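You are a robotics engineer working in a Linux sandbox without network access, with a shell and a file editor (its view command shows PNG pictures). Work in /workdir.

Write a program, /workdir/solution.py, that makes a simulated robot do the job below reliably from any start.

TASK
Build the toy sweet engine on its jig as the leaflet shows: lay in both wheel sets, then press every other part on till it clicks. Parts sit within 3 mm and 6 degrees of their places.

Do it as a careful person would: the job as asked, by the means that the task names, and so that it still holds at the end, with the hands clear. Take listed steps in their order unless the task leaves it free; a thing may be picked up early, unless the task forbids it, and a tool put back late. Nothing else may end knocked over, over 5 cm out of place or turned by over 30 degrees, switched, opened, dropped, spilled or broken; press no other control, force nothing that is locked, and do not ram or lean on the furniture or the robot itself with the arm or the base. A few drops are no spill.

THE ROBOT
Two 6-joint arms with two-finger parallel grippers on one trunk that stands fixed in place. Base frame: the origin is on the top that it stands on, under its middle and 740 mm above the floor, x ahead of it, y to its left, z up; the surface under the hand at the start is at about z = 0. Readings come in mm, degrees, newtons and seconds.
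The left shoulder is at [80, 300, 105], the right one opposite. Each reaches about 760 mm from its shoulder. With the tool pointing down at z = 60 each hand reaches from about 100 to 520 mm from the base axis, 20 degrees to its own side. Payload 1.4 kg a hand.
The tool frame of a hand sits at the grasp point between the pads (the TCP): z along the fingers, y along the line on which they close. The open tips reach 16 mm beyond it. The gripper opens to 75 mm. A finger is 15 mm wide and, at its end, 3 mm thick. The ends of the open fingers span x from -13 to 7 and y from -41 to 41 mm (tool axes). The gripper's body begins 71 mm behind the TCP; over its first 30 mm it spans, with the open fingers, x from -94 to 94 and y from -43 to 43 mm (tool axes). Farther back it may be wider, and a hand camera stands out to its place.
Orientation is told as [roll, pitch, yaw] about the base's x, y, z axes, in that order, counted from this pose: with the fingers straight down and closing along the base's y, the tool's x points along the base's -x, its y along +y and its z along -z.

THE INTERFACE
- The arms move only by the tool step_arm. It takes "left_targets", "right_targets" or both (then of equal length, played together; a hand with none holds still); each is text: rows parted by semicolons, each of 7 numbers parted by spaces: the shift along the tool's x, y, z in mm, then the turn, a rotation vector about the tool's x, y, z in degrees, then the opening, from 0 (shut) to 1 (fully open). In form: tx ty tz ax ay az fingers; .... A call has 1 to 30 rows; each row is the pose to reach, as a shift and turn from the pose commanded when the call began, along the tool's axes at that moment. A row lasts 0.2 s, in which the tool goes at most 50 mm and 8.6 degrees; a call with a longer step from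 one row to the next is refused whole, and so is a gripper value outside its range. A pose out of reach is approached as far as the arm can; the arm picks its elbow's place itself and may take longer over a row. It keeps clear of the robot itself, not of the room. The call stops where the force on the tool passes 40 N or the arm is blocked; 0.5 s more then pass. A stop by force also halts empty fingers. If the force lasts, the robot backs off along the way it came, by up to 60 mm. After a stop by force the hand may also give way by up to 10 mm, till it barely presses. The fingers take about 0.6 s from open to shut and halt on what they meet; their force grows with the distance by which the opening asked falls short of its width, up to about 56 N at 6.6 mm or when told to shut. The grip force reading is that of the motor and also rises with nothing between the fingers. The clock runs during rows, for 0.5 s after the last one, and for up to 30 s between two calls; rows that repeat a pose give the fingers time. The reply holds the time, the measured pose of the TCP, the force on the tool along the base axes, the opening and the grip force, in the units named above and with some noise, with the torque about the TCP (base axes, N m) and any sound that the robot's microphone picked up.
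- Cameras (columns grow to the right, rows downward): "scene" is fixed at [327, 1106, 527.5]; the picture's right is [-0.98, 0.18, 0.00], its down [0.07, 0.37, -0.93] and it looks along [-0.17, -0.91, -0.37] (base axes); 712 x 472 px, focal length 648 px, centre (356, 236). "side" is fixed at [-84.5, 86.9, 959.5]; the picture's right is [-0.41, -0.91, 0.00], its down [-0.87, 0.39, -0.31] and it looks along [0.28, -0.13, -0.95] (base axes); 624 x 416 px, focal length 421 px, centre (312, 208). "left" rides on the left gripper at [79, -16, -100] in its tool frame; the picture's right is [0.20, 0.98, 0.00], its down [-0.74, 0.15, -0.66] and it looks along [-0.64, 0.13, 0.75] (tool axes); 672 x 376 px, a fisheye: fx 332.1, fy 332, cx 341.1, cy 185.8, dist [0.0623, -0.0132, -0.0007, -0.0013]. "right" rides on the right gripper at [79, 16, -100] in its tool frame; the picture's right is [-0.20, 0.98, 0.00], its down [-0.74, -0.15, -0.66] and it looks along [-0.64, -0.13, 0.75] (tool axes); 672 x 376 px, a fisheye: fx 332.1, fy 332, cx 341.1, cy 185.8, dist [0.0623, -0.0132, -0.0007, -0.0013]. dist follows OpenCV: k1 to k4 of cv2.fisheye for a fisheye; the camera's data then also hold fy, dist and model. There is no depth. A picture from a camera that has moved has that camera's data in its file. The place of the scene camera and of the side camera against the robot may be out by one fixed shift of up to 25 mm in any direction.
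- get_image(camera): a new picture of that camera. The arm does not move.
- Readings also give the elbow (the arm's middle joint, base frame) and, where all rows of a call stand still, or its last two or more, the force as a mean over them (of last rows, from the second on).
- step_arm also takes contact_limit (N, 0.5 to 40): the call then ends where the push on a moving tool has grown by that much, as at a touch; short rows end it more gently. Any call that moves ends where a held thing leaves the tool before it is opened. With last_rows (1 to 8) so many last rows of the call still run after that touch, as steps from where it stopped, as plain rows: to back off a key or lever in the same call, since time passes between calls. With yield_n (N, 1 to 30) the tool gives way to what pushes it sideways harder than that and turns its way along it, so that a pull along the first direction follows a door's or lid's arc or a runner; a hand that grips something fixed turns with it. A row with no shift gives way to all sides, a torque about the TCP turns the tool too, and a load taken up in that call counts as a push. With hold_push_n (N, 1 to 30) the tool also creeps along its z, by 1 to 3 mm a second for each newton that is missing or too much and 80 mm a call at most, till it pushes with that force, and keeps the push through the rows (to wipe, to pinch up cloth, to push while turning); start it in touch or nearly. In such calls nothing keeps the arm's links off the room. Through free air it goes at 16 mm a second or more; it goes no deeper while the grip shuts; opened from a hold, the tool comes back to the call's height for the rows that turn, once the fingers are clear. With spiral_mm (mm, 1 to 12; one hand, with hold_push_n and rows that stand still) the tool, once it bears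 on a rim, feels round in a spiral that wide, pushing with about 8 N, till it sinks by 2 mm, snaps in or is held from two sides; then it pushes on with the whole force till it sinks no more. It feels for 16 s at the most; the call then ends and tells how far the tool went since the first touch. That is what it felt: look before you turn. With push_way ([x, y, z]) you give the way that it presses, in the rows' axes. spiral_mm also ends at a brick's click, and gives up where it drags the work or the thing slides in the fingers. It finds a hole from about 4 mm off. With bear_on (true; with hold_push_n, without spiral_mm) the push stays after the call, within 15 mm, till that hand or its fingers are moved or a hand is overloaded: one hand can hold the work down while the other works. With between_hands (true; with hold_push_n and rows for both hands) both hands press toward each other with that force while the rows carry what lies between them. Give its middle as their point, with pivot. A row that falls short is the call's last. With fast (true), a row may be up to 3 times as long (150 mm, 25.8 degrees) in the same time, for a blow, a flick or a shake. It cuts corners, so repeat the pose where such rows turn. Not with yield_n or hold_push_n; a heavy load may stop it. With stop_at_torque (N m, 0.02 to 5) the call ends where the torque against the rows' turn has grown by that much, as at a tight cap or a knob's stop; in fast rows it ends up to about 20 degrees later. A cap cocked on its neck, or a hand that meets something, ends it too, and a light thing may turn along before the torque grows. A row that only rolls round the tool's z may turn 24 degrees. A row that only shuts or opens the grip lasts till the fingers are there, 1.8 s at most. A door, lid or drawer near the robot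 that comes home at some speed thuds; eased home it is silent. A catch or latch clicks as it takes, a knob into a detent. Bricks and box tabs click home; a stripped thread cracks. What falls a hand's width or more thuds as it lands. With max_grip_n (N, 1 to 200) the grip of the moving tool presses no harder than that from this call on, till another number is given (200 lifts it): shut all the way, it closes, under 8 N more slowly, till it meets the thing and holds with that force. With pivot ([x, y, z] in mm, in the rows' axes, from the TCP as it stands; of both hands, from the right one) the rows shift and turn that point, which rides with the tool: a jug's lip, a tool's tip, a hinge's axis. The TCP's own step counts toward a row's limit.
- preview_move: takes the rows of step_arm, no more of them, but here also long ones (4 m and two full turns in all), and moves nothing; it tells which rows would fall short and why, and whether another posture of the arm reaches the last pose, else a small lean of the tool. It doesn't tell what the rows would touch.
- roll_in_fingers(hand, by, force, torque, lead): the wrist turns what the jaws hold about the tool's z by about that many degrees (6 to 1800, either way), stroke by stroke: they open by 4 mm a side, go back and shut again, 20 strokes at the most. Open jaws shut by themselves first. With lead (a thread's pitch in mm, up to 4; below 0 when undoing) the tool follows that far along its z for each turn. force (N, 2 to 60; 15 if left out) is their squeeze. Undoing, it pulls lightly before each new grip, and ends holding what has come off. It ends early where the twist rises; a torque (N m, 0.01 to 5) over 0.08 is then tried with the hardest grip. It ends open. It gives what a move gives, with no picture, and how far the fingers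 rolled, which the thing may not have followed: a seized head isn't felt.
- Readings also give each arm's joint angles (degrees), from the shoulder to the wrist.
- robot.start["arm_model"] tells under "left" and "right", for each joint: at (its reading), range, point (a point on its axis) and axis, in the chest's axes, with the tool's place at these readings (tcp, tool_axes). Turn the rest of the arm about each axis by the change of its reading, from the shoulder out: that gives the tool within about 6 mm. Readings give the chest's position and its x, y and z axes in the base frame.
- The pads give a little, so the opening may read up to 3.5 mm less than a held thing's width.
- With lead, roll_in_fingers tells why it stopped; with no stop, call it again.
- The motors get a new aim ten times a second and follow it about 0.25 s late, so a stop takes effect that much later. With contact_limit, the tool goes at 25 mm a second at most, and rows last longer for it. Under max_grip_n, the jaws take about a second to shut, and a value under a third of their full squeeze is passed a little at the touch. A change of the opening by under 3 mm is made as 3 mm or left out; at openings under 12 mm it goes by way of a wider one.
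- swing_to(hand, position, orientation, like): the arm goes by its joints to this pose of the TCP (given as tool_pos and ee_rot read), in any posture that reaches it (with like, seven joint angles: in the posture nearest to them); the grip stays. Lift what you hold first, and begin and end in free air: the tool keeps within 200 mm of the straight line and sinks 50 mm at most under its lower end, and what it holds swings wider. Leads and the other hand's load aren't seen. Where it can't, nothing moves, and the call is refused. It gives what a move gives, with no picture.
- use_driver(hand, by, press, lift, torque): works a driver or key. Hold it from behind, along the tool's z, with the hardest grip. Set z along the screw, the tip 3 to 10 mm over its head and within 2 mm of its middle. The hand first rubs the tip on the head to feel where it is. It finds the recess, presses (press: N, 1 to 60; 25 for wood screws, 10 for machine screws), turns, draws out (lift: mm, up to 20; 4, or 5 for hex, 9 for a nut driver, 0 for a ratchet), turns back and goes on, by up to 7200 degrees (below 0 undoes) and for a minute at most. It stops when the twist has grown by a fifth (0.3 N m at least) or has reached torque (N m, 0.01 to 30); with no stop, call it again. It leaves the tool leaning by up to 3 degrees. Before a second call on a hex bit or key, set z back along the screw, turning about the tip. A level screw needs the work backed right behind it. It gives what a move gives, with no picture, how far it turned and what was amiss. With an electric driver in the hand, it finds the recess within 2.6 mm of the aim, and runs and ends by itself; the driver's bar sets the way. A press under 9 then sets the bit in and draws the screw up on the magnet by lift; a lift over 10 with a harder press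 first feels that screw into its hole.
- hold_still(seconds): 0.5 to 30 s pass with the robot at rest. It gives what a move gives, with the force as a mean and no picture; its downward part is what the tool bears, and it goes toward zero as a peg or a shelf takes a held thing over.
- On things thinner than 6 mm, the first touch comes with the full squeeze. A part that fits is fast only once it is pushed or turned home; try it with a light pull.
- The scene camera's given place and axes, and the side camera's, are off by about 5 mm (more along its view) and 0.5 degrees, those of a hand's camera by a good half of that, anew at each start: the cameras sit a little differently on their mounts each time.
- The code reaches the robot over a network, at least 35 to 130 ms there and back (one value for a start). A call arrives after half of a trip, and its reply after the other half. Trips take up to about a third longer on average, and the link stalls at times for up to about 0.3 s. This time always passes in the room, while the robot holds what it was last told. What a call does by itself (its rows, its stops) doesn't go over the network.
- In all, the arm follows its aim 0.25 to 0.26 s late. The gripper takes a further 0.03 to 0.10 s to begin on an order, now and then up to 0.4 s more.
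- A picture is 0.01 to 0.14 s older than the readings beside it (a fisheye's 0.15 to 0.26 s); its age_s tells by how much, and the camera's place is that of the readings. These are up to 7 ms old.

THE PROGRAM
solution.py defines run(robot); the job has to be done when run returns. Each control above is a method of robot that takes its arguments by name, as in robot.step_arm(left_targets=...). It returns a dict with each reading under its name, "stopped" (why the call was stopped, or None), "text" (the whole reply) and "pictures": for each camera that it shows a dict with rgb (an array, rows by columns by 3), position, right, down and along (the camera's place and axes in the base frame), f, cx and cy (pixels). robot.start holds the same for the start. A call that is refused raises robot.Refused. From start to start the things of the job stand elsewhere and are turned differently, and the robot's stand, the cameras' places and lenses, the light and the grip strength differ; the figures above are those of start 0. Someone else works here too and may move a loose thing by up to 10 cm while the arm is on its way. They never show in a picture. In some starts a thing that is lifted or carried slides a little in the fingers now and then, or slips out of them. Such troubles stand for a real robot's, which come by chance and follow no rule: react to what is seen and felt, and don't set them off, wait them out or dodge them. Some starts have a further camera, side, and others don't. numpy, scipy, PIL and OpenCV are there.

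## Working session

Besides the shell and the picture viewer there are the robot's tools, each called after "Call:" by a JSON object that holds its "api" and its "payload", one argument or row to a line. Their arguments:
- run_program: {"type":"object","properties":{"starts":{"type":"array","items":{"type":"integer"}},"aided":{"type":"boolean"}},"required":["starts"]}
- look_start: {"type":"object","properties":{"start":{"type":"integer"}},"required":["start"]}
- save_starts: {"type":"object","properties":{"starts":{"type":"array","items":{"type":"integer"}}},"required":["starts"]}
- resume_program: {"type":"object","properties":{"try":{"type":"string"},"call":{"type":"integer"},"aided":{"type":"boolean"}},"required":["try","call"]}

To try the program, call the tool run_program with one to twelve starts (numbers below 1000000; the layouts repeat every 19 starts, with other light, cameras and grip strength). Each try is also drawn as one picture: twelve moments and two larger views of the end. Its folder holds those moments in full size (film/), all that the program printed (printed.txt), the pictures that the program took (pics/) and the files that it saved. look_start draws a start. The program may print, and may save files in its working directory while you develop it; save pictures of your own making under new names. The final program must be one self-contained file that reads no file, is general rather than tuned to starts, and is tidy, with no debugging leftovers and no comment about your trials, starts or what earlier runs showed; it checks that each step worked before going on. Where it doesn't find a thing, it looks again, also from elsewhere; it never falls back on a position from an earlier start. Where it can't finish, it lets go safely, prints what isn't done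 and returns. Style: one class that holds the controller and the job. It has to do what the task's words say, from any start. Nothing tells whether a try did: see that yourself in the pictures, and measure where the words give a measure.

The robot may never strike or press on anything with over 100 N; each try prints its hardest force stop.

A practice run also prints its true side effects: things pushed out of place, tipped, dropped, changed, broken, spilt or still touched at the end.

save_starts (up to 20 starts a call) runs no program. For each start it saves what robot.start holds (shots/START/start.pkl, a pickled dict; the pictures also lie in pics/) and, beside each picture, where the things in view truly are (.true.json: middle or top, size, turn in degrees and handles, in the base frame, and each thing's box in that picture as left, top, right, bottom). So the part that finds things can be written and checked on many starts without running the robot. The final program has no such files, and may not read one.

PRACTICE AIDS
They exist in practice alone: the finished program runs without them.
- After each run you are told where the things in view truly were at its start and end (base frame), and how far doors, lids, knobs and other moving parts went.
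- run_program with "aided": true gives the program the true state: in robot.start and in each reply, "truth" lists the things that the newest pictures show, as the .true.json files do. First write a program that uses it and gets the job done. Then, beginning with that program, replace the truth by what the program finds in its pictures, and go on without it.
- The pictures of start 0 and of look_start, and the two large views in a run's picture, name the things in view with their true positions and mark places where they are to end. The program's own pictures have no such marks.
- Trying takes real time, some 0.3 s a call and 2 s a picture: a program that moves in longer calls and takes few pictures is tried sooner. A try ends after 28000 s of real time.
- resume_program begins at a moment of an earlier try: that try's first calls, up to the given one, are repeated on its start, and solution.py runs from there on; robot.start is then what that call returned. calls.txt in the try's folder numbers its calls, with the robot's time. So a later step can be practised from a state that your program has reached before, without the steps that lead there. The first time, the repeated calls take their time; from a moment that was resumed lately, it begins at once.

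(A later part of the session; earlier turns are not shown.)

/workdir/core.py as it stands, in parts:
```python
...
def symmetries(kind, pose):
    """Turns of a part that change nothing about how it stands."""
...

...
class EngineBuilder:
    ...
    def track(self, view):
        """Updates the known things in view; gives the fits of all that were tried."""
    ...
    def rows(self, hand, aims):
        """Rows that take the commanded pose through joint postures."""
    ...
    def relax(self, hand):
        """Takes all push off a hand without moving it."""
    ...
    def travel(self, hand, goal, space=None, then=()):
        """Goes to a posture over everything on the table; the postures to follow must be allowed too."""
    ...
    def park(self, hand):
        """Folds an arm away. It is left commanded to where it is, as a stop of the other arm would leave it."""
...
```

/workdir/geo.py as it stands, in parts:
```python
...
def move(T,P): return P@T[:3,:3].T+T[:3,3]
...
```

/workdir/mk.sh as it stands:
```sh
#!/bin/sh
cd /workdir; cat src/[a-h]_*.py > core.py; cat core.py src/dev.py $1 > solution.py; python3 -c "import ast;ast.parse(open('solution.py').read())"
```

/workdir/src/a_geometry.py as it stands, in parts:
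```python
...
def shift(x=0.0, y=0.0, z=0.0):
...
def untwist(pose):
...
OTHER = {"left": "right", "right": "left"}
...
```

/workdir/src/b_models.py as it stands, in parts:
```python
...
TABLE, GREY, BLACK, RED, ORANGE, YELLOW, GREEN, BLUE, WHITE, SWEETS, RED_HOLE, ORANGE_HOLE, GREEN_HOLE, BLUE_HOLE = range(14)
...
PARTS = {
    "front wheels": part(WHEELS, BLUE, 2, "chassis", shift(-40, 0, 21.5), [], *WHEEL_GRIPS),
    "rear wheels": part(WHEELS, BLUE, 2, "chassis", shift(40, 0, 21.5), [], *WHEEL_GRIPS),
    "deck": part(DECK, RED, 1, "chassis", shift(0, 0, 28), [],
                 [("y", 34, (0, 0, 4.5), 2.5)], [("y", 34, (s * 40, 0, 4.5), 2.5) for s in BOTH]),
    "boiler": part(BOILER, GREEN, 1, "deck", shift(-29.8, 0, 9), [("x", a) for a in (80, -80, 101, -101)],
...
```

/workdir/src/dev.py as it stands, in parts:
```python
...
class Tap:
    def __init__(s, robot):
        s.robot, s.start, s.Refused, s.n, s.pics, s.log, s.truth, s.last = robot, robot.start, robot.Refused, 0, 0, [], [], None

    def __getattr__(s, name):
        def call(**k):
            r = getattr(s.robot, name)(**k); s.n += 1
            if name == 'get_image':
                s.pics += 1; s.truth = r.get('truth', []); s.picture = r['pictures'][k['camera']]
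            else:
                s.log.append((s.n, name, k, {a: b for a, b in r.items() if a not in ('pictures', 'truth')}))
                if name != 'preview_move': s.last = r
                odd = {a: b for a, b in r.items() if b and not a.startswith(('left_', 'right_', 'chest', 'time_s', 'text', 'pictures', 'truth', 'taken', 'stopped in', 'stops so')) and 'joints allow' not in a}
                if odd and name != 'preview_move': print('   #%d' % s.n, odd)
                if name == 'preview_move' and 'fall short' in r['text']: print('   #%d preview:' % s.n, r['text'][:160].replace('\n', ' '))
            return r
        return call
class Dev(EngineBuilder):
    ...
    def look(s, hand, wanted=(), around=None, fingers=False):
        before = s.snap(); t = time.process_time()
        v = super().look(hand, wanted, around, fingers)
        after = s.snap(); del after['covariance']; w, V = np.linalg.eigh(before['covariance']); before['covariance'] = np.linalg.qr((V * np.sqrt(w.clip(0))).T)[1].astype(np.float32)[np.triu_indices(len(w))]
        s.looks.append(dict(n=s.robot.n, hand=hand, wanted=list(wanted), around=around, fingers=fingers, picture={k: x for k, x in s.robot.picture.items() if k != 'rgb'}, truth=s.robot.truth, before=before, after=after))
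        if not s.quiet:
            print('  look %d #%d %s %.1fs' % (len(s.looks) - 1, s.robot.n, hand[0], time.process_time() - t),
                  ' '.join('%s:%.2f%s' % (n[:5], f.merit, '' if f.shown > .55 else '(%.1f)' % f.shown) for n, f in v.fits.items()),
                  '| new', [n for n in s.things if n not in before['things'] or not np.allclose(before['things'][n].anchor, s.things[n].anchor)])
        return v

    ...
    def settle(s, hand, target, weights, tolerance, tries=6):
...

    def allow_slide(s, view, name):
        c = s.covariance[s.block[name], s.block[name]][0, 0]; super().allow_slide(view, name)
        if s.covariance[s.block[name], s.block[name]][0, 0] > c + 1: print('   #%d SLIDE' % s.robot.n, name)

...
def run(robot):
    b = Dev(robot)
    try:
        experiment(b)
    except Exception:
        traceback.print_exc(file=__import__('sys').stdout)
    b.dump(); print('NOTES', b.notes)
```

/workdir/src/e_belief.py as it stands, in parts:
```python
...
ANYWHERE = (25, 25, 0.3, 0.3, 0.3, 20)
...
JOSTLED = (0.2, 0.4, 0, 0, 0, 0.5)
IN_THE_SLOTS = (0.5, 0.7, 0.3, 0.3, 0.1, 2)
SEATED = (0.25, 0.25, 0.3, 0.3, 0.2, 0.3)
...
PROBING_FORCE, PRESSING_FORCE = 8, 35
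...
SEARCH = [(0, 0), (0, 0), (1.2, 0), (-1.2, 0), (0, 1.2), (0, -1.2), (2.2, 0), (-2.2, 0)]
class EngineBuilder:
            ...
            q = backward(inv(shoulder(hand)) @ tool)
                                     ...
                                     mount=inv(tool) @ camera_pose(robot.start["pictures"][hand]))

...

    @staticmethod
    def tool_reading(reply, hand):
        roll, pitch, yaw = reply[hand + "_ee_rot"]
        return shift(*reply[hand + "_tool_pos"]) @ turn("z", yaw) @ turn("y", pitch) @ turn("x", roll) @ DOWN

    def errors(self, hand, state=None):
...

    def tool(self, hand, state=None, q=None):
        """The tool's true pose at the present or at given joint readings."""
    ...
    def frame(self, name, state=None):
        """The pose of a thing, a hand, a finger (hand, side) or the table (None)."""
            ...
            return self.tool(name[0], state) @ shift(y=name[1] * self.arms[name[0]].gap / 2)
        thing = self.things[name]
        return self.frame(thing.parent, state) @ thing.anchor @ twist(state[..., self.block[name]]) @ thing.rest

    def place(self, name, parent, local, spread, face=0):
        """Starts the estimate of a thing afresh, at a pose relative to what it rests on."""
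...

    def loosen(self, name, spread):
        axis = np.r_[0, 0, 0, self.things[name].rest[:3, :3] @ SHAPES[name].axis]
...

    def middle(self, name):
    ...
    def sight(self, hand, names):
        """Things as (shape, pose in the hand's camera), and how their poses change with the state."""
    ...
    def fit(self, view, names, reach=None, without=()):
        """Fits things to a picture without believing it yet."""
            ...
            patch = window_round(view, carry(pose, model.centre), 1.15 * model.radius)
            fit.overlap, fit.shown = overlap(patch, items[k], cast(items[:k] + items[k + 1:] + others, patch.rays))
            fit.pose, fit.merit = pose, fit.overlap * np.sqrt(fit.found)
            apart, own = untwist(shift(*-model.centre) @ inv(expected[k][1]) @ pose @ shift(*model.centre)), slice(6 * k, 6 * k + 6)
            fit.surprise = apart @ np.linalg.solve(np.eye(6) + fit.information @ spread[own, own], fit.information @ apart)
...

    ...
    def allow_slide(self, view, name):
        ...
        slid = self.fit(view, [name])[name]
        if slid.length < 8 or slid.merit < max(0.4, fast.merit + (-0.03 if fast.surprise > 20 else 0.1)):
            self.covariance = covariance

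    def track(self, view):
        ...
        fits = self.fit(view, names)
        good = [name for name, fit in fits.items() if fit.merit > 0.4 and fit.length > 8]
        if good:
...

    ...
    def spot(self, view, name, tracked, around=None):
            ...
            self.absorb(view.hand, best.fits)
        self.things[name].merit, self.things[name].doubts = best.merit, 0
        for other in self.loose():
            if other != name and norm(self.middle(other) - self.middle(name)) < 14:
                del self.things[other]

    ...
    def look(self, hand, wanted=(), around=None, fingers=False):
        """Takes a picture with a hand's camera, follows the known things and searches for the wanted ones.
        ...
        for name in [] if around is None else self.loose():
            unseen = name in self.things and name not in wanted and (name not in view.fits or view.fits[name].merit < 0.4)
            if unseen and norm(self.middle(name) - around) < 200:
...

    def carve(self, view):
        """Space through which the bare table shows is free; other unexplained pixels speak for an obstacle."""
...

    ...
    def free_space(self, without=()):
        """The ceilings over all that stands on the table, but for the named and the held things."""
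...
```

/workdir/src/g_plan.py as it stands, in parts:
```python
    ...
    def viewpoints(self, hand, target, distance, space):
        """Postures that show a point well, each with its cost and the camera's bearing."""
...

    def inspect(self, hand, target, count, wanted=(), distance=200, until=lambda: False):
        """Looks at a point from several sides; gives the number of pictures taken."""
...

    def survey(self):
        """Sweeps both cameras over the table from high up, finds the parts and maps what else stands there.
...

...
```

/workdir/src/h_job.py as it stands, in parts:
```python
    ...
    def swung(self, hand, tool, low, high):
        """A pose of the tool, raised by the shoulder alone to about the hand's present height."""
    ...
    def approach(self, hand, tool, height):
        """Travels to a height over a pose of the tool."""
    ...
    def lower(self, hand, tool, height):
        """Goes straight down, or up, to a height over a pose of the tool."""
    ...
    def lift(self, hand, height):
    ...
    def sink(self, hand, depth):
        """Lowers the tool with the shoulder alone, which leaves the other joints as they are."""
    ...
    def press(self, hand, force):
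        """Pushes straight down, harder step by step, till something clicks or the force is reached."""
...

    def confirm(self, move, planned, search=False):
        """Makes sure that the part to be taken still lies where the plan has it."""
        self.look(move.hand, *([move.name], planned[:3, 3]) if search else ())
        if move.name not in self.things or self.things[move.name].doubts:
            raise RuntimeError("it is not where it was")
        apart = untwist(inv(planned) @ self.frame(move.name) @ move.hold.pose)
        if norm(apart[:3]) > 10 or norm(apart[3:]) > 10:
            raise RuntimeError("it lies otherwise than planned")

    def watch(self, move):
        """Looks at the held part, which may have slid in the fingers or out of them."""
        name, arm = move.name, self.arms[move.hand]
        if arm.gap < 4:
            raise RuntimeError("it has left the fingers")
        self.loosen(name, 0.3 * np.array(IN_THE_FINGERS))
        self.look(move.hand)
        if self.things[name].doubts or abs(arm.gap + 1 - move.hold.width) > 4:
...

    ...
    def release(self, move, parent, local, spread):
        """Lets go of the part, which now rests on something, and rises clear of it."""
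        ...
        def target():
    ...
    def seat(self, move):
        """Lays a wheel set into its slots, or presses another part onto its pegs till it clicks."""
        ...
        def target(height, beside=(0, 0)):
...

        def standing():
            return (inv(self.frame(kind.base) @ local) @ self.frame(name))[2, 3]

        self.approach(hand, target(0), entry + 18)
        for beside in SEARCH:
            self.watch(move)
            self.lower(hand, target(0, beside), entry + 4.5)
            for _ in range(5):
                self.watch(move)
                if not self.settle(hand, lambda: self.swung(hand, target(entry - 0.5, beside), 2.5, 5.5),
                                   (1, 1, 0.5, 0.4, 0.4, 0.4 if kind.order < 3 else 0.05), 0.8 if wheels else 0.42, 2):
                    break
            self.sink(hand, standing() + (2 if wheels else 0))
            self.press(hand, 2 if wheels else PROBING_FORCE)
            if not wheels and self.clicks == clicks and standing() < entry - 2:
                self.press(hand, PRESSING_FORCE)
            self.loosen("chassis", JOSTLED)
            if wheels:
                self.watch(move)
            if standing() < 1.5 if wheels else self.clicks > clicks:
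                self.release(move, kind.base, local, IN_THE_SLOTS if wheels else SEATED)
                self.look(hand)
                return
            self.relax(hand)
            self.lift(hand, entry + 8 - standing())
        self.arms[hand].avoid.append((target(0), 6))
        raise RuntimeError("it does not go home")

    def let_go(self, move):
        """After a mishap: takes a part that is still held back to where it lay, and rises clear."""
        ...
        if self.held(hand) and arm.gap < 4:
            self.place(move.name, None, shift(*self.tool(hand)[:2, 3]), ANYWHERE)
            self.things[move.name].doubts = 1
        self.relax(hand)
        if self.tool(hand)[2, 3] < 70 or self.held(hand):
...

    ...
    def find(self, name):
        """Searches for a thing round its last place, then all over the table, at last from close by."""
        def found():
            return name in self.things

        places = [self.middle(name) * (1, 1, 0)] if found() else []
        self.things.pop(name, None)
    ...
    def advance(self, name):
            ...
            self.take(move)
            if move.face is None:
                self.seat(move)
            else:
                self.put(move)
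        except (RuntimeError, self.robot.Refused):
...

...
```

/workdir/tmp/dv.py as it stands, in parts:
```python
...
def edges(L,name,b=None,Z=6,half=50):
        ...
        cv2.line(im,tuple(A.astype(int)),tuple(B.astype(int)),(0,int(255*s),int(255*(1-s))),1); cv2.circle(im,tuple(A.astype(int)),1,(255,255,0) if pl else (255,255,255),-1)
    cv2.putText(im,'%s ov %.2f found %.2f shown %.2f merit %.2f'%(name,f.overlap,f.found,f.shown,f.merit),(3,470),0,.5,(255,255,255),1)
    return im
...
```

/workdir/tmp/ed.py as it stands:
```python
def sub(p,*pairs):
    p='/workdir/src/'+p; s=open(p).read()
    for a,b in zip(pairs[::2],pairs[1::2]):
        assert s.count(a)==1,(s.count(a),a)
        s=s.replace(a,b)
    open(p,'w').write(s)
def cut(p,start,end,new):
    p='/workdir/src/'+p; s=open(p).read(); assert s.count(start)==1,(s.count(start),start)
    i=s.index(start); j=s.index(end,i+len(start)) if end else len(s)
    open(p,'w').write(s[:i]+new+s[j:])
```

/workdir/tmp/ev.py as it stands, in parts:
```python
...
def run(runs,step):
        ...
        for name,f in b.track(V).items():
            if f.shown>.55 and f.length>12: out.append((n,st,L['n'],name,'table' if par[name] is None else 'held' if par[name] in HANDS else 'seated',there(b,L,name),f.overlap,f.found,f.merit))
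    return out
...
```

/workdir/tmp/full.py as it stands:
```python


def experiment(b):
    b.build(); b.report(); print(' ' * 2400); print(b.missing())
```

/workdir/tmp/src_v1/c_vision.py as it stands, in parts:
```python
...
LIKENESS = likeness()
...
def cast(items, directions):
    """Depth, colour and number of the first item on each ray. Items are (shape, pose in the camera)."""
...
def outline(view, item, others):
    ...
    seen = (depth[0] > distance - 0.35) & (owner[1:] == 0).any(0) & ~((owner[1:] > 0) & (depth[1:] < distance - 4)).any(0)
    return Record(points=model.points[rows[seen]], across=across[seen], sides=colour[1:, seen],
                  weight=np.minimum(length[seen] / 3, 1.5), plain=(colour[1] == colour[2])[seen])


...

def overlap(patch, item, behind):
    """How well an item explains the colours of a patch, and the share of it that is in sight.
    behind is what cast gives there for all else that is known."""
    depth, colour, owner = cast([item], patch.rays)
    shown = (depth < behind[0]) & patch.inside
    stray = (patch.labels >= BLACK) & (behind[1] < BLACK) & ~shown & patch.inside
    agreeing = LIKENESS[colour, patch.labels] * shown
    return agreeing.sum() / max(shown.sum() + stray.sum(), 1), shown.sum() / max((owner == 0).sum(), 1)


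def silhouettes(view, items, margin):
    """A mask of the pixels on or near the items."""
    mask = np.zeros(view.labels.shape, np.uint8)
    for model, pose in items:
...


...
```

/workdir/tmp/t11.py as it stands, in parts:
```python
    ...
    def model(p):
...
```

```bash
cd /workdir && cat > tmp/p.py <<'E'
from ed import *
cut('c_vision.py','def overlap(patch','def silhouettes','''def overlap(patch, item, behind):
    """How well an item explains a patch, how well the patch bears the item out, and the share of it in sight.
    behind is what cast gives there for all else that is known. Black may be shade, unless the item is all black."""
    depth, colour, owner = cast([item], patch.rays)
    shown, colours = (depth < behind[0]) & patch.inside, item[0].colours
    stray = patch.labels[(behind[1] < BLACK) & ~shown & patch.inside]
    weights = np.select([stray > BLACK, stray == BLACK], [1, 1 if colours.max() == BLACK else 0.2])
    agreeing, area = LIKENESS[colour, patch.labels][shown].sum(), shown.sum() + 1e-6
    return (agreeing / (area + weights.sum()), agreeing / (area + np.isin(stray, colours[colours > BLACK]).sum()),
            area / max((owner == 0).sum(), 1))


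''')
sub('c_vision.py','''    return Record(points=model.points[rows[seen]], across=across[seen], sides=colour[1:, seen],
                  weight=np.minimum(length[seen] / 3, 1.5), plain=(colour[1] == colour[2])[seen])''',
'''    weight, cell = np.minimum(length[seen] / 3, 1.5), np.unique(pixels[seen] // 4 @ (1000, 1), return_inverse=True)[1]
    return Record(points=model.points[rows[seen]], across=across[seen], sides=colour[1:, seen],
                  weight=weight / np.maximum(np.bincount(cell, weight)[cell] / 2.5, 1), plain=(colour[1] == colour[2])[seen])''')
sub('e_belief.py','''            fit.overlap, fit.shown = overlap(patch, items[k], cast(items[:k] + items[k + 1:] + others, patch.rays))
            fit.pose, fit.merit = pose, fit.overlap * np.sqrt(fit.found)
''','''            explained, borne_out, fit.shown = overlap(patch, items[k], cast(items[:k] + items[k + 1:] + others, patch.rays))
            fit.pose, fit.merit, fit.presence = pose, explained * np.sqrt(fit.found), borne_out * np.sqrt(fit.found)
            fit.good = fit.presence > 0.42 and fit.length > 8
''','''        if slid.length < 8 or slid.merit < max(0.4, fast.merit + (-0.03 if fast.surprise > 20 else 0.1)):''',
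'''        if not slid.good or slid.merit < fast.merit + (-0.03 if fast.surprise > 20 else 0.1):''',
'''        good = [name for name, fit in fits.items() if fit.merit > 0.4 and fit.length > 8]''','''        good = [name for name, fit in fits.items() if fit.good]''',
'''            thing = self.things[name]
            if fit.shown > 0.55 and fit.length > 12:
                thing.doubts = 0 if name in good else thing.doubts + 1''','''            thing = self.things[name]
            if fit.shown > 0.55 and fit.length > 12:
                thing.doubts = 0 if fit.good else thing.doubts + 1''',
'''        self.things[name].merit, self.things[name].doubts = best.merit, 0
''','''        self.things[name].merit, self.things[name].doubts = best.merit, 0
        tracked.update(best.fits)
''',
'''(name not in view.fits or view.fits[name].merit < 0.4)''','''not self.shows(view, name)''',
'''    def carve(self, view):''','''    @staticmethod
    def shows(view, name):
        return name in view.fits and view.fits[name].good

    def carve(self, view):''')
cut('h_job.py','    def confirm(','    def watch(','''    def confirm(self, move, planned, search=False):
        """Makes sure that the part to be taken still lies where the plan has it."""
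        name = move.name
        view = self.look(move.hand, *([name], planned[:3, 3]) if search else ())
        if name not in self.things or self.things[name].doubts or (search and not self.shows(view, name)):
            self.lose(name, planned[:3, 3])
            self.arms[move.hand].avoid.append((planned, 1.5))
            raise RuntimeError("it is not where it was")
        turns = symmetries(PARTS[name], self.frame(name))
        apart = untwist(inv(planned) @ self.frame(name) @ turns @ move.hold.pose)
        nearest = norm(apart[:, 3:], axis=1).argmin()
        self.things[name].rest = self.things[name].rest @ turns[nearest]
        if norm(apart[nearest, :3]) > 10 or norm(apart[nearest, 3:]) > 10:
            raise RuntimeError("it lies otherwise than planned")

''')
sub('e_belief.py','''    def loosen(self, name, spread):''','''    def lose(self, name, near):
        """Keeps no more of a part than where to begin the search for it."""
        self.place(name, None, shift(*near[:2]), ANYWHERE)
        self.things[name].doubts = 1

    def loosen(self, name, spread):''')
sub('h_job.py','''            self.place(move.name, None, shift(*self.tool(hand)[:2, 3]), ANYWHERE)
            self.things[move.name].doubts = 1
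''','''            self.lose(move.name, self.tool(hand)[:3, 3])
''')
cut('h_job.py','        def standing():','        self.arms[hand].avoid.append((target(0), 6))','''        def standing():
            return (inv(self.frame(kind.base) @ local) @ self.frame(name))[2, 3]

        def astray():
            return norm((inv(self.frame(kind.base) @ local) @ self.frame(name))[:2, 3])

        self.approach(hand, target(0), entry + 18)
        for beside in SEARCH:
            self.watch(move)
            self.lower(hand, target(0, beside), entry + 4.5)
            for _ in range(5):
                self.watch(move)
                if not self.settle(hand, lambda: self.swung(hand, target(entry - 0.5, beside), 2.5, 5.5),
                                   (1, 1, 0.5, 0.4, 0.4, 0.4 if kind.order < 3 else 0.05), 0.8 if wheels else 0.42, 2):
                    break
            if astray() < 3 + norm(beside):
                self.sink(hand, standing() + (2 if wheels else 0))
                self.press(hand, 2 if wheels else PROBING_FORCE)
                if not wheels and self.clicks == clicks and standing() < entry - 2 and astray() < 3:
                    self.press(hand, PRESSING_FORCE)
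                self.loosen("chassis", JOSTLED)
            if wheels:
                self.watch(move)
            if standing() < 1.5 if wheels else self.clicks > clicks:
                self.release(move, kind.base, local, IN_THE_SLOTS if wheels else SEATED)
                return
            self.relax(hand)
            self.lift(hand, entry + 8 - standing())
''')
sub('h_job.py','''            if move.face is None:
                self.seat(move)
''','''            if move.face is None:
                self.seat(move)
                self.verify(move.hand, name)
''','''    def let_go(self, move):''','''    def verify(self, hand, name):
        """Makes sure by sight that a part has stayed on its seat."""
        self.things[name].doubts = int(not self.shows(self.look(hand), name))
        if self.things[name].doubts:
            views = self.inspect(hand, self.middle(name), 3, until=lambda view: self.shows(view, name))
            if not any(self.shows(view, name) for view in views):
                self.lose(name, self.middle(name))
                raise RuntimeError("it has not stayed on its seat")
            self.things[name].doubts = 0

    def let_go(self, move):''',
'''        def found():
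            return name in self.things

        places = [self.middle(name) * (1, 1, 0)] if found() else []''','''        def found(_=None):
            return name in self.things

        places = [self.middle(name) * (1, 1, 0)] if found() else []''')
cut('g_plan.py','    def inspect(','    def survey(','''    def inspect(self, hand, target, count, wanted=(), distance=200, until=lambda view: False):
        """Looks at a point from several sides; gives the views."""
        self.park(OTHER[hand])
        space, views = self.free_space(), []
        postures, costs, bearings = self.viewpoints(hand, target, distance, space)
        costs += 0.004 * np.abs(postures - self.arms[hand].q).max(1)
        for _ in range(count + 2):
            best = costs.argmin()
            if len(views) == count or costs[best] > 100 or (views and until(views[-1])):
                break
            if self.travel(hand, postures[best], space):
                views.append(self.look(hand, wanted, target))
                self.carve(views[-1])
            costs += 4 * np.exp(-((bearings - bearings[best] + 180) % 360 - 180) ** 2 / 50 ** 2)
        return views

''')
sub('dev.py',"(n[:5], f.merit,","(n[:5], f.presence,", "'stopped in', 'stops so'","'stopped in', 'stops so'")
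E
python3 tmp/p.py && sed -i 's/f.overlap,f.found,f.merit/f.merit,f.found,f.presence/; s/(name,f.overlap,f.found/(name,f.presence,f.found/' tmp/ev.py tmp/dv.py && ./mk.sh tmp/full.py && python3 tmp/ev.py "[(15,0),(15,3),(15,4),(15,11)]" 3; cat tmp/e5.py
```

```text
jig      table    34 ov [0.48 0.53 0.61] found [0.28 0.31 0.42] merit [0.48 0.53 0.63] [(3, 583), (3, 803)]
chassis  seated   55 ov [0.64 0.76 0.86] found [0.61 0.66 0.84] merit [0.68 0.77 0.88] [(3, 202), (3, 195)]
wheels   table    65 ov [0.52 0.54 0.68] found [0.46 0.5  0.67] merit [0.57 0.59 0.71] [(3, 101), (4, 233)]
wheels   held     11 ov [0.65 0.66 0.76] found [0.56 0.56 0.7 ] merit [0.68 0.68 0.77] [(3, 183), (3, 141)]
wheels   seated   19 ov [0.25 0.36 0.59] found [0.25 0.37 0.55] merit [0.26 0.38 0.6 ] [(11, 196), (3, 372)]
deck     table    29 ov [0.69 0.78 0.91] found [0.87 0.88 0.92] merit [0.76 0.86 0.93] [(0, 350), (3, 91)]
deck     held     26 ov [0.85 0.86 0.88] found [0.77 0.77 0.79] merit [0.86 0.86 0.88] [(11, 344), (11, 377)]
deck     seated    5 ov [0.51 0.51 0.83] found [0.55 0.57 0.82] merit [0.69 0.71 0.87] [(3, 372), (3, 284)]
boiler   table    31 ov [0.63 0.64 0.77] found [0.48 0.51 0.69] merit [0.64 0.67 0.79] [(11, 139), (11, 554)]
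boiler   held      7 ov [0.69 0.69 0.73] found [0.55 0.56 0.57] merit [0.69 0.7  0.73] [(3, 310), (11, 570)]
boiler   seated   27 ov [0.55 0.66 0.71] found [0.41 0.47 0.59] merit [0.56 0.66 0.71] [(11, 1341), (11, 1332)]
cab      table    56 ov [0.51 0.54 0.81] found [0.38 0.42 0.8 ] merit [0.51 0.54 0.82] [(11, 356), (11, 407)]
cab      held     11 ov [0.69 0.71 0.79] found [0.58 0.58 0.64] merit [0.71 0.72 0.79] [(3, 372), (11, 609)]
cab      seated   29 ov [0.06 0.14 0.48] found [0.01 0.02 0.32] merit [0.06 0.14 0.48] [(11, 941), (11, 828)]
bunker   table    72 ov [0.61 0.71 0.82] found [0.53 0.6  0.77] merit [0.61 0.72 0.82] [(11, 196), (11, 444)]
bunker   held     23 ov [0.56 0.57 0.6 ] found [0.42 0.46 0.51] merit [0.56 0.58 0.61] [(11, 837), (11, 868)]
bunker   seated    6 ov [0.61 0.62 0.66] found [0.52 0.53 0.55] merit [0.62 0.62 0.66] [(11, 1242), (11, 1267)]
roof     table    22 ov [0.66 0.81 0.87] found [0.55 0.76 0.9 ] merit [0.66 0.83 0.87] [(0, 480), (0, 320)]
roof     held      4 ov [0.8  0.8  0.87] found [0.74 0.75 0.83] merit [0.8  0.8  0.87] [(11, 1242), (11, 1250)]
roof     seated   18 ov [0.55 0.75 0.91] found [0.47 0.65 0.84] merit [0.63 0.75 0.91] [(11, 1409), (11, 1292)]
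chimney  table    56 ov [0.42 0.67 0.79] found [0.27 0.74 0.86] merit [0.44 0.77 0.83] [(11, 748), (11, 196)]
chimney  held      4 ov [0.84 0.84 0.86] found [0.77 0.78 0.83] merit [0.84 0.84 0.86] [(11, 1341), (11, 1332)]
chimney  seated   11 ov [0.53 0.8  0.87] found [0.66 0.75 0.84] merit [0.72 0.8  0.87] [(11, 1409), (11, 1474)]
dome     table    94 ov [0.5  0.56 0.69] found [0.34 0.43 0.57] merit [0.5  0.56 0.69] [(0, 259), (11, 1322)]
dome     held     25 ov [0.57 0.58 0.66] found [0.36 0.37 0.49] merit [0.57 0.58 0.66] [(3, 543), (11, 1474)]
dome     seated    1 ov [0.67 0.67 0.67] found [0.51 0.51 0.51] merit [0.67 0.67 0.67] [(11, 1563)]
absent [(11, 1169, 'cab', np.float64(0.2))]


def experiment(b):
    R = b.robot
    for h in HANDS:
        b.glide(h, [raised(b.arms[h].q, np.array(50.0), 90)])
        print(R.last['text'][:900])
        if h == 'left':
            r = R.swing_to(hand=h, position=R.last[h + '_tool_pos'], orientation=R.last[h + '_ee_rot'], like=R.last[h + '_joint angles']) if 0 else None
            pos, rot = R.last[h + '_tool_pos'], R.last[h + '_ee_rot']; q = b.arms[h].q.copy()
            r = R.swing_to(hand=h, position=pos, orientation=rot, like=R.last[h + '_joint angles']); print(r['text'][:900])
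            b.arms[h].aim = q
        print(R.preview_move(**{h + '_targets': '0 0 0 0 0 0 1'})['text'][:900])
        print(R.preview_move(**{h + '_targets': '0 0 0 0 0 0 1; -900 0 0 0 0 0 1'})['text'][:900])
        q0 = np.array([0, 0, 95, 70, 0, 0.0])
        for base in (q0, q0 + [-40 * SIDE[h], 10, 0, 0, 0, 60]):
            L = []
            for k in range(6):
                b.glide(h, [base + (4 if k % 2 else -4)], 15); L.append(b.arms[h].aim - b.arms[h].q)
            L = np.array(L); print(h, 'bias', L[2:].mean(0), 'fric', (L[3::2].mean(0) - L[2::2].mean(0)) / 2)
        b.glide(h, [np.array([25 * SIDE[h], -25, 85, 85, 0, 0.0])])
```

```bash
cd /workdir
cat > tmp/p.py <<'E'
from ed import *
sub('dev.py',"                if odd and name != 'preview_move': print('   #%d' % s.n, odd)\n","                if odd and name != 'preview_move': print('   #%d' % s.n, odd)\n                if r.get('stopped'): s.stops.append('#%d %s' % (s.n, str(r['stopped'])[:40]))\n",
"        s.robot, s.start, s.Refused,","        s.stops = []\n        s.robot, s.start, s.Refused,",
"print('NOTES', b.notes)","print('NOTES', b.notes[:14], b.robot.stops[:6])",
"    def allow_slide(s, view, name):","""    def track(s, view):
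        for t in s.robot.truth:
            if t['name'] == 'engine chassis' and t['tilt'] > 3 and not any('TILT' in n for n in s.notes): s.notes.append('#%d TILT' % s.robot.n)
        return super().track(view)

    def allow_slide(s, view, name):""")
E
python3 tmp/p.py && ./mk.sh tmp/full.py
```

```text
(no output)
```

Call:
{"api": "run_program", "payload": {
  "starts": [0,4,3],
  "aided": true
}}

```text
start 0: the program ran to its end; ended at 533 s after 305 calls; force stops 0; side effects: none; picture: runs/016_start0/film.png
truly, at the start (base frame, mm): wheel set middle [170.0, 264.0, 14.0], turned -50.0 degrees; wheel set middle [294.0, 253.0, 14.0], turned -99.0 degrees; engine deck middle [365.0, -13.0, 8.0], turned -77.0 degrees; sweet-filled boiler middle [365.0, 306.0, 15.0], turned -95.0 degrees; engine cab middle [215.0, -221.0, 16.0], turned 148.0 degrees; cab roof middle [368.0, -257.0, 7.0], turned 53.0 degrees; coal bunker middle [182.0, -45.0, 11.0], turned -162.0 degrees; engine chimney middle [109.0, 126.0, 9.0], turned -109.0 degrees; steam dome middle [175.0, 195.0, 8.0], turned -46.0 degrees; hopper lid middle [356.0, 415.0, 15.0], turned -78.0 degrees; straw magazine middle [223.0, 346.0, 32.0], turned 12.0 degrees; spill pan middle [217.0, 422.0, 9.0], turned 12.0 degrees; filling nozzle middle [320.0, 525.0, 20.0], turned -78.0 degrees; filling nozzle middle [275.0, 516.0, 20.0], turned -78.0 degrees; filling nozzle middle [230.0, 506.0, 20.0], turned -78.0 degrees; engine chassis middle [234.0, 80.0, 24.0], turned -78.0 degrees
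truly, at the end (base frame, mm): wheel set middle [170.0, 264.0, 14.0], turned -50.0 degrees; wheel set middle [294.0, 253.0, 14.0], turned -99.0 degrees; engine deck middle [365.0, -13.0, 8.0], turned -77.0 degrees; sweet-filled boiler middle [365.0, 306.0, 15.0], turned -95.0 degrees; engine cab middle [215.0, -221.0, 16.0], turned 148.0 degrees; cab roof middle [368.0, -257.0, 7.0], turned 53.0 degrees; coal bunker middle [182.0, -45.0, 11.0], turned -162.0 degrees; engine chimney middle [109.0, 126.0, 9.0], turned -109.0 degrees; steam dome middle [175.0, 195.0, 8.0], turned -46.0 degrees; straw magazine middle [223.0, 346.0, 32.0], turned 12.0 degrees; spill pan middle [217.0, 422.0, 9.0], turned 12.0 degrees; filling nozzle middle [230.0, 506.0, 20.0], turned -78.0 degrees; filling nozzle middle [185.0, 496.0, 20.0], turned -78.0 degrees; filling nozzle middle [275.0, 516.0, 20.0], turned -78.0 degrees; filling nozzle middle [140.0, 487.0, 20.0], turned -78.0 degrees; hopper lid middle [356.0, 415.0, 15.0], turned -78.0 degrees
                                                                                                                                                                                                                                                                                                                                                                                                                                                                                                                                                                                                                                                                                                                                                                                                                                                                                                                                                                                                                                                                                                                                                                                                                                                                                                                                                                                                   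                                                                                                                                                                                                                                                                                                                                                                                                                                                                                                                                                                                                                                                                                                                          
['front wheels', 'rear wheels', 'deck', 'boiler', 'cab', 'bunker', 'roof', 'chimney', 'dome']
calls 305 pictures 93 real 414s cpu 96s
NOTES ['#74 room front wheels', '#93 room front wheels', '#112 room front wheels', '#131 room front wheels', '#150 room front wheels', '#169 room front wheels', '#188 room front wheels', '#207 room front wheels', '#226 room front wheels', '#245 room front wheels', '#264 room front wheels', '#283 room front wheels'] []

start 4: the program ran to its end; ended at 1054 s after 866 calls; force stops 0; side effects: none; picture: runs/016_start4/film.png
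truly, at the start (base frame, mm): wheel set middle [110.0, -101.0, 14.0], turned -119.0 degrees; wheel set middle [275.0, 2.0, 14.0], turned -129.0 degrees; engine deck middle [248.0, -500.0, 8.0], turned 166.0 degrees; sweet-filled boiler middle [170.0, -347.0, 15.0], turned 23.0 degrees; engine cab middle [330.0, -224.0, 16.0], turned -173.0 degrees; cab roof middle [68.0, -487.0, 7.0], turned 89.0 degrees; coal bunker middle [238.0, -406.0, 11.0], turned -96.0 degrees; engine chimney middle [327.0, -357.0, 9.0], turned -131.0 degrees; steam dome middle [291.0, -320.0, 8.0], turned -86.0 degrees; filling nozzle middle [381.0, 204.0, 20.0], turned -100.0 degrees; filling nozzle middle [426.0, 197.0, 20.0], turned -100.0 degrees; filling nozzle middle [335.0, 212.0, 20.0], turned -100.0 degrees; nozzle drying block middle [381.0, 204.0, 12.0], turned -10.0 degrees; filling nozzle middle [471.0, 189.0, 20.0], turned -100.0 degrees; powder stirrer middle [495.0, 357.0, 12.0], turned -100.0 degrees; filling nozzle middle [290.0, 219.0, 20.0], turned -100.0 degrees
truly, at the end (base frame, mm): wheel set middle [233.0, -162.0, 21.0], turned -100.0 degrees; wheel set middle [219.0, -240.0, 21.0], turned -102.0 degrees; engine deck middle [226.0, -201.0, 36.0], turned -100.0 degrees; sweet-filled boiler middle [232.0, -170.0, 60.0], turned -101.0 degrees; engine cab middle [222.0, -225.0, 63.0], turned -101.0 degrees; cab roof middle [222.0, -225.0, 90.0], turned -101.0 degrees; coal bunker middle [217.0, -256.0, 51.0], turned 81.0 degrees; engine chimney middle [236.0, -150.0, 90.0], turned -44.0 degrees; steam dome middle [230.0, -181.0, 86.0], turned 36.0 degrees; filling nozzle middle [290.0, 219.0, 20.0], turned -100.0 degrees; filling nozzle middle [335.0, 212.0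, 20.0], turned -100.0 degrees; engine chassis middle [228.0, -194.0, 24.0], turned -100.0 degrees; filling nozzle middle [381.0, 204.0, 20.0], turned -100.0 degrees; nozzle drying block middle [381.0, 204.0, 12.0], turned -10.0 degrees; filling nozzle middle [426.0, 197.0, 20.0], turned -100.0 degrees; leaflet middle [528.0, -313.0, 133.0], turned -104.0 degrees
                                                                                                                                                                                                                                                                                                                                                                                                                                                                                                                                                                                                                                                                                                                                                                                                                                                                                                                                                                                                                                                                                                                                                                                                                                                                                                                                                                                                                                                                                                                                                                                                                                                                                                                                                                                                                                                                                                                                                                                                                                                                                                                  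                                                                                                                                                                                                                                      
[]
calls 866 pictures 243 real 1034s cpu 110s
NOTES ['#407 roof: it lies otherwise than planned', '#555 dome: it is not where it was', '#557 find dome', '#565 dome: it lies otherwise than planned', '#789 dome: it does not go home'] []

start 3: the program ran to its end; ended at 1223 s after 994 calls; force stops 2, the hardest at 77 N; side effects: train chassis was pushed out of place; picture: runs/016_start3/film.png
truly, at the start (base frame, mm): wheel set middle [134.0, 138.0, 14.0], turned -122.0 degrees; wheel set middle [253.0, 185.0, 14.0], turned -113.0 degrees; engine deck middle [360.0, -50.0, 8.0], turned 64.0 degrees; sweet-filled boiler middle [321.0, -327.0, 15.0], turned 11.0 degrees; engine cab middle [269.0, -139.0, 16.0], turned 114.0 degrees; cab roof middle [182.0, -191.0, 7.0], turned 62.0 degrees; coal bunker middle [99.0, 37.0, 11.0], turned 167.0 degrees; engine chimney middle [215.0, -326.0, 9.0], turned 21.0 degrees; steam dome middle [388.0, 169.0, 8.0], turned -13.0 degrees; hopper lid middle [414.0, 336.0, 15.0], turned -87.0 degrees; straw magazine middle [272.0, 287.0, 32.0], turned 3.0 degrees; spill pan middle [278.0, 363.0, 9.0], turned 3.0 degrees; filling nozzle middle [394.0, 450.0, 20.0], turned -87.0 degrees; filling nozzle middle [349.0, 447.0, 20.0], turned -87.0 degrees; filling nozzle middle [303.0, 444.0, 20.0], turned -87.0 degrees; nozzle drying block middle [303.0, 444.0, 12.0], turned 3.0 degrees
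truly, at the end (base frame, mm): wheel set middle [426.0, -171.0, 14.0], turned -106.0 degrees; wheel set middle [405.0, -248.0, 14.0], turned -105.0 degrees; engine deck middle [416.0, -209.0, 25.0], turned -105.0 degrees; sweet-filled boiler middle [422.0, -179.0, 49.0], turned -106.0 degrees; engine cab middle [407.0, -233.0, 53.0], turned -106.0 degrees; cab roof middle [182.0, -191.0, 7.0], turned 62.0 degrees; coal bunker middle [396.0, -39.0, 13.0], turned 84.0 degrees; engine chimney middle [215.0, -326.0, 9.0], turned 21.0 degrees; steam dome middle [388.0, 169.0, 8.0], turned -13.0 degrees; straw magazine middle [272.0, 287.0, 32.0], turned 3.0 degrees; spill pan middle [278.0, 363.0, 9.0], turned 3.0 degrees; nozzle drying block middle [303.0, 444.0, 12.0], turned 3.0 degrees; hopper lid middle [414.0, 336.0, 15.0], turned -87.0 degrees; engine chassis middle [418.0, -203.0, 13.0], turned -105.0 degrees; powder stirrer middle [380.0, 619.0, 12.0], turned -87.0 degrees
                                                                                                                                                                                                                                                                                                                                                                                                                                                                                                                                                                                                                                                                                                                                                                                                                                                                                                                                                                                                                                                                                                                                                                                                                                                                                                                                                                                                                                                           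                                                                                                                                                                                                                                                                                                                                                                                                                                                                                                                                                 
['bunker', 'roof', 'chimney', 'dome']
calls 994 pictures 247 real 1297s cpu 122s
NOTES ['#568 bunker: it does not go home', '#599 bunker: the fingers do not get round it', '#606 bunker: it lies otherwise than planned', '#629 bunker: the fingers do not get round it', '#662 TILT', '#678 bunker: the fingers do not get round it', '#695 bunker: the fingers do not get round it', '#914 bunker: it has shifted in the fingers', '#980 bunker: it has shifted in the fingers'] ['#838 stopped in row 3 (left hand): the force ', '#910 stopped in row 3 (left hand): the force ']
```

```bash
cd /workdir && awk '/checkpoint advance bunker/{f=1} f' runs/016_start3/printed.txt | grep -v "^  look" | head -60 | cut -c1-230
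```

```text
== checkpoint advance bunker call 343 real 403s
  PLAN bunker face 1 1.3s ('right', 'w', 26, 'tilt 90', 'pick tilt 0', 'to face', 1, array([ 333., -283.,   10.]), 'cost 15.3')
   settle [ 0.98 -0.68 -3.64 -0.28  0.13  0.01] -> [-0.13 -0.27 -1.02  0.06 -0.04 -0.23] in 5
   #361 in hand [ 0.13  0.06  0.43 -0.09  0.15  0.23] gap 26.0 29.0
   #372 put True face 1 [ 328.41 -270.12   10.41]
      TRUE coal bunker [327.0, -271.0, 11.0] 105.0 90
== checkpoint advance bunker call 372 real 437s
  PLAN bunker face 1 1.3s ('right', 'w', 32, 'tilt 55', 'pick tilt 35', 'to face', 0, array([ 330., -272.,    1.]), 'cost 8.4')
   settle [-0.93 -0.03 -2.02 -0.09  0.42  0.08] -> [ 0.09  0.32  0.86 -0.6  -0.8   0.2 ] in 1
   #386 in hand [-0.    0.12 -1.37  0.49  0.17  0.28] gap 31.5 28.9
   #396 put True face 0 [ 330.93 -270.45   13.21]
      TRUE coal bunker [329.0, -273.0, 13.0] -105.0 0
== checkpoint advance bunker call 396 real 464s
  PLAN bunker face 0 0.2s ('right', 'w', 32, 'tilt 0', 'pick tilt 0', 'to face', None, array([247., -40.,  37.]), 'cost 1.4')
   settle [ 0.27  0.85 -1.23  0.21 -0.07  0.02] -> [-0.49  0.7  -0.66 -1.2  -0.32 -0.26] in 1
   #410 in hand [-0.45 -0.02  0.52  0.41  1.29  0.09] gap 31.3 29.0
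== checkpoint seat bunker call 410 real 477s
   settle [-0.89  9.21 -8.75  2.71 -0.1   0.4 ] -> [-1.62  7.99 -8.78  2.79 -0.36  0.54] in 2
   settle [-1.53  8.83 -8.42  3.03 -0.31  0.57] -> [-2.5   8.55 -8.97  3.23 -0.61  0.68] in 2
   settle [-2.2   8.87 -8.52  3.35 -0.65  0.71] -> [-1.14  8.46 -8.66  3.42  0.46  0.52] in 2
   settle [-1.52  9.03 -8.3   3.57  0.62  0.54] -> [-2.07  8.31 -8.85  3.48  0.57  0.47] in 2
   settle [-1.91  8.98 -8.41  3.55  0.61  0.47] -> [ 0.1   8.2  -7.68  3.32 -0.32  0.42] in 2
   settle [-0.05  8.28 -5.46  3.01  0.01  0.11] -> [ 0.12  6.22 -3.02  2.67 -0.32  0.07] in 2
   settle [ 0.09  7.1  -2.83  2.94 -0.29  0.1 ] -> [ 0.71  6.28 -2.6   2.71 -0.57  0.06] in 2
   settle [ 0.3   6.9  -2.04  2.87 -0.43  0.11] -> [ 0.6   6.13 -2.52  2.75 -0.63  0.08] in 2
   settle [ 0.31  6.78 -1.87  2.83 -0.5   0.1 ] -> [ 0.55  6.13 -2.48  2.85 -0.43  0.24] in 2
   settle [ 0.35  6.77 -1.86  2.94 -0.35  0.22] -> [ 0.38  6.19 -2.39  2.7  -0.57  0.3 ] in 2
   settle [ 0.62  5.69 -1.91  2.5  -0.38  0.18] -> [ 0.29  4.23 -1.87  2.46 -0.09  0.43] in 2
   settle [ 0.33  5.15 -1.41  2.69 -0.03  0.42] -> [ 0.53  4.66 -1.68  2.47 -0.25  0.14] in 2
   settle [ 0.38  5.29 -1.29  2.61 -0.19  0.13] -> [ 0.6   4.68 -1.7   2.43 -0.26  0.12] in 2
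   settle [ 0.37  5.25 -1.33  2.57 -0.21  0.07] -> [ 0.6   4.58 -1.71  2.39 -0.28  0.09] in 2
   settle [ 0.37  5.19 -1.35  2.54 -0.24  0.07] -> [ 0.43  4.4  -1.92  2.39 -0.28  0.1 ] in 2
   settle [ 0.73  7.67 -1.6   2.71 -0.29  0.2 ] -> [ 0.69  6.85 -1.53  2.46 -0.47  0.26] in 2
   settle [ 0.36  7.46 -1.26  2.61 -0.39  0.24] -> [ 0.56  6.87 -1.47  2.36 -0.56  0.2 ] in 2
   settle [ 0.32  7.4  -1.13  2.55 -0.43  0.27] -> [ 0.55  6.6  -1.77  2.72  0.    0.  ] in 2
   settle [ 0.32  7.1  -1.23  2.86  0.11  0.09] -> [ 0.6   6.3  -1.55  2.38 -0.31  0.23] in 2
   settle [ 0.25  7.17 -1.12  2.61 -0.26  0.25] -> [ 0.51  6.39 -1.49  2.34 -0.49  0.35] in 2
   settle [-0.57  6.17 -1.11  2.29 -0.28  0.3 ] -> [-0.36  4.93 -1.07  1.96 -0.47  0.43] in 2
   settle [-0.64  5.85 -0.86  2.11 -0.43  0.42] -> [-0.43  5.06 -1.39  2.27  0.11  0.34] in 2
   settle [-0.54  5.78 -1.03  2.47  0.11  0.3 ] -> [-0.64  5.36 -1.31  2.08 -0.37  0.55] in 2
   settle [-0.8   5.83 -0.91  2.2  -0.34  0.55] -> [-0.89  5.34 -1.55  2.38  0.15  0.27] in 2
   settle [-0.82  5.78 -0.99  2.46  0.18  0.21] -> [-0.35  4.93 -1.45  2.05 -0.21  0.3 ] in 2
   settle [ 1.12  6.03 -0.9   2.39 -0.42  0.28] -> [ 1.05  5.26 -1.43  2.24 -0.31  0.08] in 2
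   settle [ 1.04  5.87 -1.    2.45 -0.23  0.1 ] -> [ 1.37  5.26 -1.    2.16 -0.64  0.24] in 2
   settle [ 1.13  6.   -0.88  2.34 -0.43  0.25] -> [ 2.09  4.55 -0.86  1.67 -1.32  0.11] in 2
   settle [ 0.98  5.87 -0.51  1.88 -1.06  0.28] -> [ 0.93  5.36 -1.    1.96 -0.7   0.17] in 2
   settle [ 1.13  5.6  -0.42  2.1  -0.67  0.1 ] -> [ 1.26  5.35 -1.32  2.31 -0.27  0.23] in 2
   settle [ 0.36  3.69 -0.66  2.01 -0.27  0.14] -> [ 0.19  1.55 -0.75  0.98 -1.01  0.13] in 2
   settle [-0.3   3.25 -0.35  1.32 -0.91  0.29] -> [-0.49  2.69 -1.17  1.77 -0.11  0.22] in 2
   settle [ 0.2   3.23 -0.63  1.96 -0.09  0.16] -> [ 0.99  2.02 -0.58  1.24 -0.95  0.12] in 2
   settle [-0.18  3.13 -0.3   1.48 -0.69  0.25] -> [-0.44  3.08 -1.23  1.72 -0.14  0.03] in 2
   settle [ 0.03  3.02 -0.66  1.89 -0.18 -0.07] -> [ 0.96  1.8  -0.61  1.17 -1.05  0.42] in 2
   #543 bunker READY off [-3.61  0.89 11.66  0.53  0.22 -0.45] F [-0.1, -0.6, 2.5] gap 31.3 aim-q [ 0.08 -0.33  0.02 -1.03  0.1  -0.08]
   #545 bunker pressed 8 off [-4.89  1.18 10.93  0.98  0.82 -0.46] F [-2.1, -2.4, 9.5] gap 31.3 aim-q [ 0.07  2.86  1.32 -2.29  0.01  0.06]
   settle [ 0.28  7.37 -0.09  2.22 -0.72  0.61] -> [ 1.19  6.42 -0.8   2.99  0.75  0.33] in 2
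   settle [ 0.9   7.18 -0.15  3.26  0.9   0.34] -> [ 0.2   6.18 -0.47  2.28  0.06  0.24] in 2
   settle [-0.03  6.9   0.04  2.52  0.12  0.29] -> [0.08 6.44 0.3  2.76 0.36 0.25] in 2
   settle [-0.11  6.89  0.34  2.89  0.46  0.25] -> [0.3  6.   0.29 2.9  0.62 0.42] in 2
   settle [-0.02  6.57  0.33  2.95  0.8   0.38] -> [-0.36  4.79 -1.37  1.7  -0.01  0.2 ] in 2
   #564 bunker READY off [-2.54 -0.64 12.51 -0.46  0.83 -0.22] F [-2.0, -3.3, -0.3] gap 31.3 aim-q [ 0.09 -0.2  -0.16 -1.33 -0.74 -0.05]
```

```bash
cd /workdir && awk '/MISHAP #568/{f=1} f' runs/016_start3/printed.txt | grep -v "^  look" | awk '!/settle/ || (++n%4==0)' | head -64 | cut -c1-210
```

```text
   MISHAP #568 bunker: it does not go home
      TRUE coal bunker [248.0, -45.0, 61.0] -87.0 2
   #574 {'heard': 'pop'}
   #582 {'heard': 'snap'}
   #584 put False face 1 [ 331.21 -308.11   10.35]
      TRUE coal bunker [330.0, -309.0, 11.0] 58.0 90
bunker: it does not go home
== checkpoint advance bunker call 584 real 795s
  PLAN bunker face 1 1.3s ('right', 'w', 32, 'tilt 50', 'pick tilt 40', 'to face', 0, array([298., 190.,   1.]), 'cost 9.5')
   MISHAP #599 bunker: the fingers do not get round it
      TRUE coal bunker [330.0, -309.0, 11.0] 58.0 90
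bunker: the fingers do not get round it
== checkpoint advance bunker call 601 real 811s
  PLAN bunker face 1 1.3s ('right', 'w', 32, 'tilt 50', 'pick tilt 40', 'to face', 0, array([298., 190.,   1.]), 'cost 12.5')
   MISHAP #606 bunker: it lies otherwise than planned
      TRUE coal bunker [339.0, -306.0, 11.0] 59.0 90
bunker: it lies otherwise than planned
== checkpoint advance bunker call 608 real 817s
  PLAN bunker face 1 1.3s ('right', 'w', 32, 'tilt 50', 'pick tilt 40', 'to face', 0, array([298., 190.,   1.]), 'cost 12.5')
   settle [-2.6   1.77 -1.15  0.32  0.47 -0.05] -> [-7.16 -1.04 -2.54  0.69  1.08 -0.35] in 6
   MISHAP #629 bunker: the fingers do not get round it
      TRUE coal bunker [336.0, -304.0, 11.0] 58.0 90
bunker: the fingers do not get round it
== checkpoint advance bunker call 631 real 834s
  PLAN bunker face 1 1.4s ('right', 'w', 32, 'tilt 75', 'pick tilt 15', 'to face', 1, array([ 353., -333.,   10.]), 'cost 13.0')
   #645 in hand [ 0.35 -0.01  0.75 -0.04 -0.37 -0.11] gap 31.7 28.9
   #656 put True face 1 [ 350.18 -318.3    10.38]
      TRUE coal bunker [349.0, -320.0, 11.0] -75.0 90
== checkpoint advance bunker call 656 real 870s
  PLAN bunker face 1 1.4s ('right', 'w', 32, 'tilt 55', 'pick tilt 35', 'to face', 0, array([379., -42.,   1.]), 'cost 8.7')
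   MISHAP #678 bunker: the fingers do not get round it
      TRUE coal bunker [349.0, -320.0, 11.0] -75.0 90
bunker: the fingers do not get round it
== checkpoint advance bunker call 679 real 914s
  PLAN bunker face 1 1.3s ('right', 'w', 32, 'tilt 50', 'pick tilt 40', 'to face', 0, array([298., 190.,   1.]), 'cost 9.6')
   settle [-0.1  -0.05  2.01 -0.11 -0.22 -0.19] -> [-3.24 -3.91  1.42  0.02  1.12 -0.16] in 6
   MISHAP #695 bunker: the fingers do not get round it
      TRUE coal bunker [349.0, -320.0, 11.0] -75.0 90
bunker: the fingers do not get round it
== checkpoint advance bunker call 697 real 931s
  PLAN bunker face 1 1.3s ('right', 'w', 32, 'tilt 55', 'pick tilt 35', 'to face', 0, array([379., -42.,   1.]), 'cost 11.7')
   #716 in hand [ 2.16 -0.05  0.06 -0.88  0.16  0.18] gap 31.5 29.0
   #719 SLIDE bunker
   #726 put True face 0 [385.2 -40.9  13.1]
      TRUE coal bunker [386.0, -43.0, 13.0] 61.0 0
== checkpoint advance bunker call 726 real 963s
  PLAN bunker face 0 0.2s ('left', 'w', 32, 'tilt 0', 'pick tilt 0', 'to face', None, array([247., -40.,  37.]), 'cost 1.0')
   #746 in hand [-0.18 -0.17  0.32 -1.14  3.67  0.01] gap 31.7 29.4
== checkpoint seat bunker call 746 real 983s
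   #750 SLIDE bunker
   settle [-0.89  0.5  -0.81 -0.26 -0.77 -0.06] -> [-0.32  0.12 -0.66 -0.35 -0.9  -0.49] in 2
   #766 bunker READY off [ 1.19 -0.04 11.65 -0.57 -0.41  0.2 ] F [0.3, -1.1, 0.3] gap 31.3 aim-q [ 0.11 -0.32 -0.34 -0.02  0.09 -0.13]
   #772 bunker pressed 8 off [  0.52  -0.34 -15.57  -1.14   0.7    0.34] F [2.5, -5.3, 11.6] gap 31.3 aim-q [ 0.11  2.07  2.34 -2.96  0.01  0.11]
   #782 bunker pressed 35 off [ -4.52  -1.48 -20.32  -0.24  -0.6    0.43] F [-1.2, -0.4, 35.6] gap 31.3 aim-q [  0.19   9.24   4.95 -10.9    0.32   0.23]
   settle [ 0.2  -1.57  0.01 -0.28 -0.49 -0.3 ] -> [-0.54  1.25  0.    0.42 -0.46 -0.26] in 2
   settle [ 0.05 -0.25 -0.    0.5  -0.63  0.91] -> [ 0.31 -0.07  0.    0.52 -0.78  1.01] in 2
   #801 bunker READY off [ 0.93 -0.48 10.61 -0.47 -1.18 -1.03] F [0.3, -1.6, -0.4] gap 31.3 aim-q [ 0.05 -0.29 -0.37 -0.01  0.09  0.13]
   #807 bunker pressed 8 off [ -0.39  -0.77 -16.3   -0.98   0.07  -0.88] F [2.6, -6.8, 12.4] gap 31.3 aim-q [ 0.14  1.96  2.36 -2.98  0.12  0.14]
   #817 bunker pressed 35 off [ -5.85  -2.27 -21.06  -0.2   -1.11  -0.81] F [-1.4, 0.8, 35.3] gap 31.5 aim-q [  0.2    9.11   5.03 -11.09   0.35   0.24]
   #825 bunker READY off [-0.47 -0.06 11.02 -0.26 -1.05  0.03] F [0.1, 3.0, -1.1] gap 31.3 aim-q [ 0.1  -0.21 -0.53  0.12  0.19  0.24]
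   #830 bunker pressed 8 off [ -0.95  -0.63 -17.08  -0.91   0.07   0.13] F [1.8, -3.9, 8.3] gap 31.3 aim-q [ 0.11  1.64  1.19 -1.39 -0.05  0.11]
   #838 {'stopped': 'stopped in row 3 (left hand): the force on the tool passed its limit at 57 N (the readings are from after the stop); the commanded pose is now the measured one'}
   #839 bunker pressed 35 off [ -0.32   0.44 -26.09   0.06  -1.8    0.06] F [0.4, -0.5, 2.1] gap 31.7 aim-q [0. 0. 0. 0. 0. 0.]
   #842 SLIDE bunker
```

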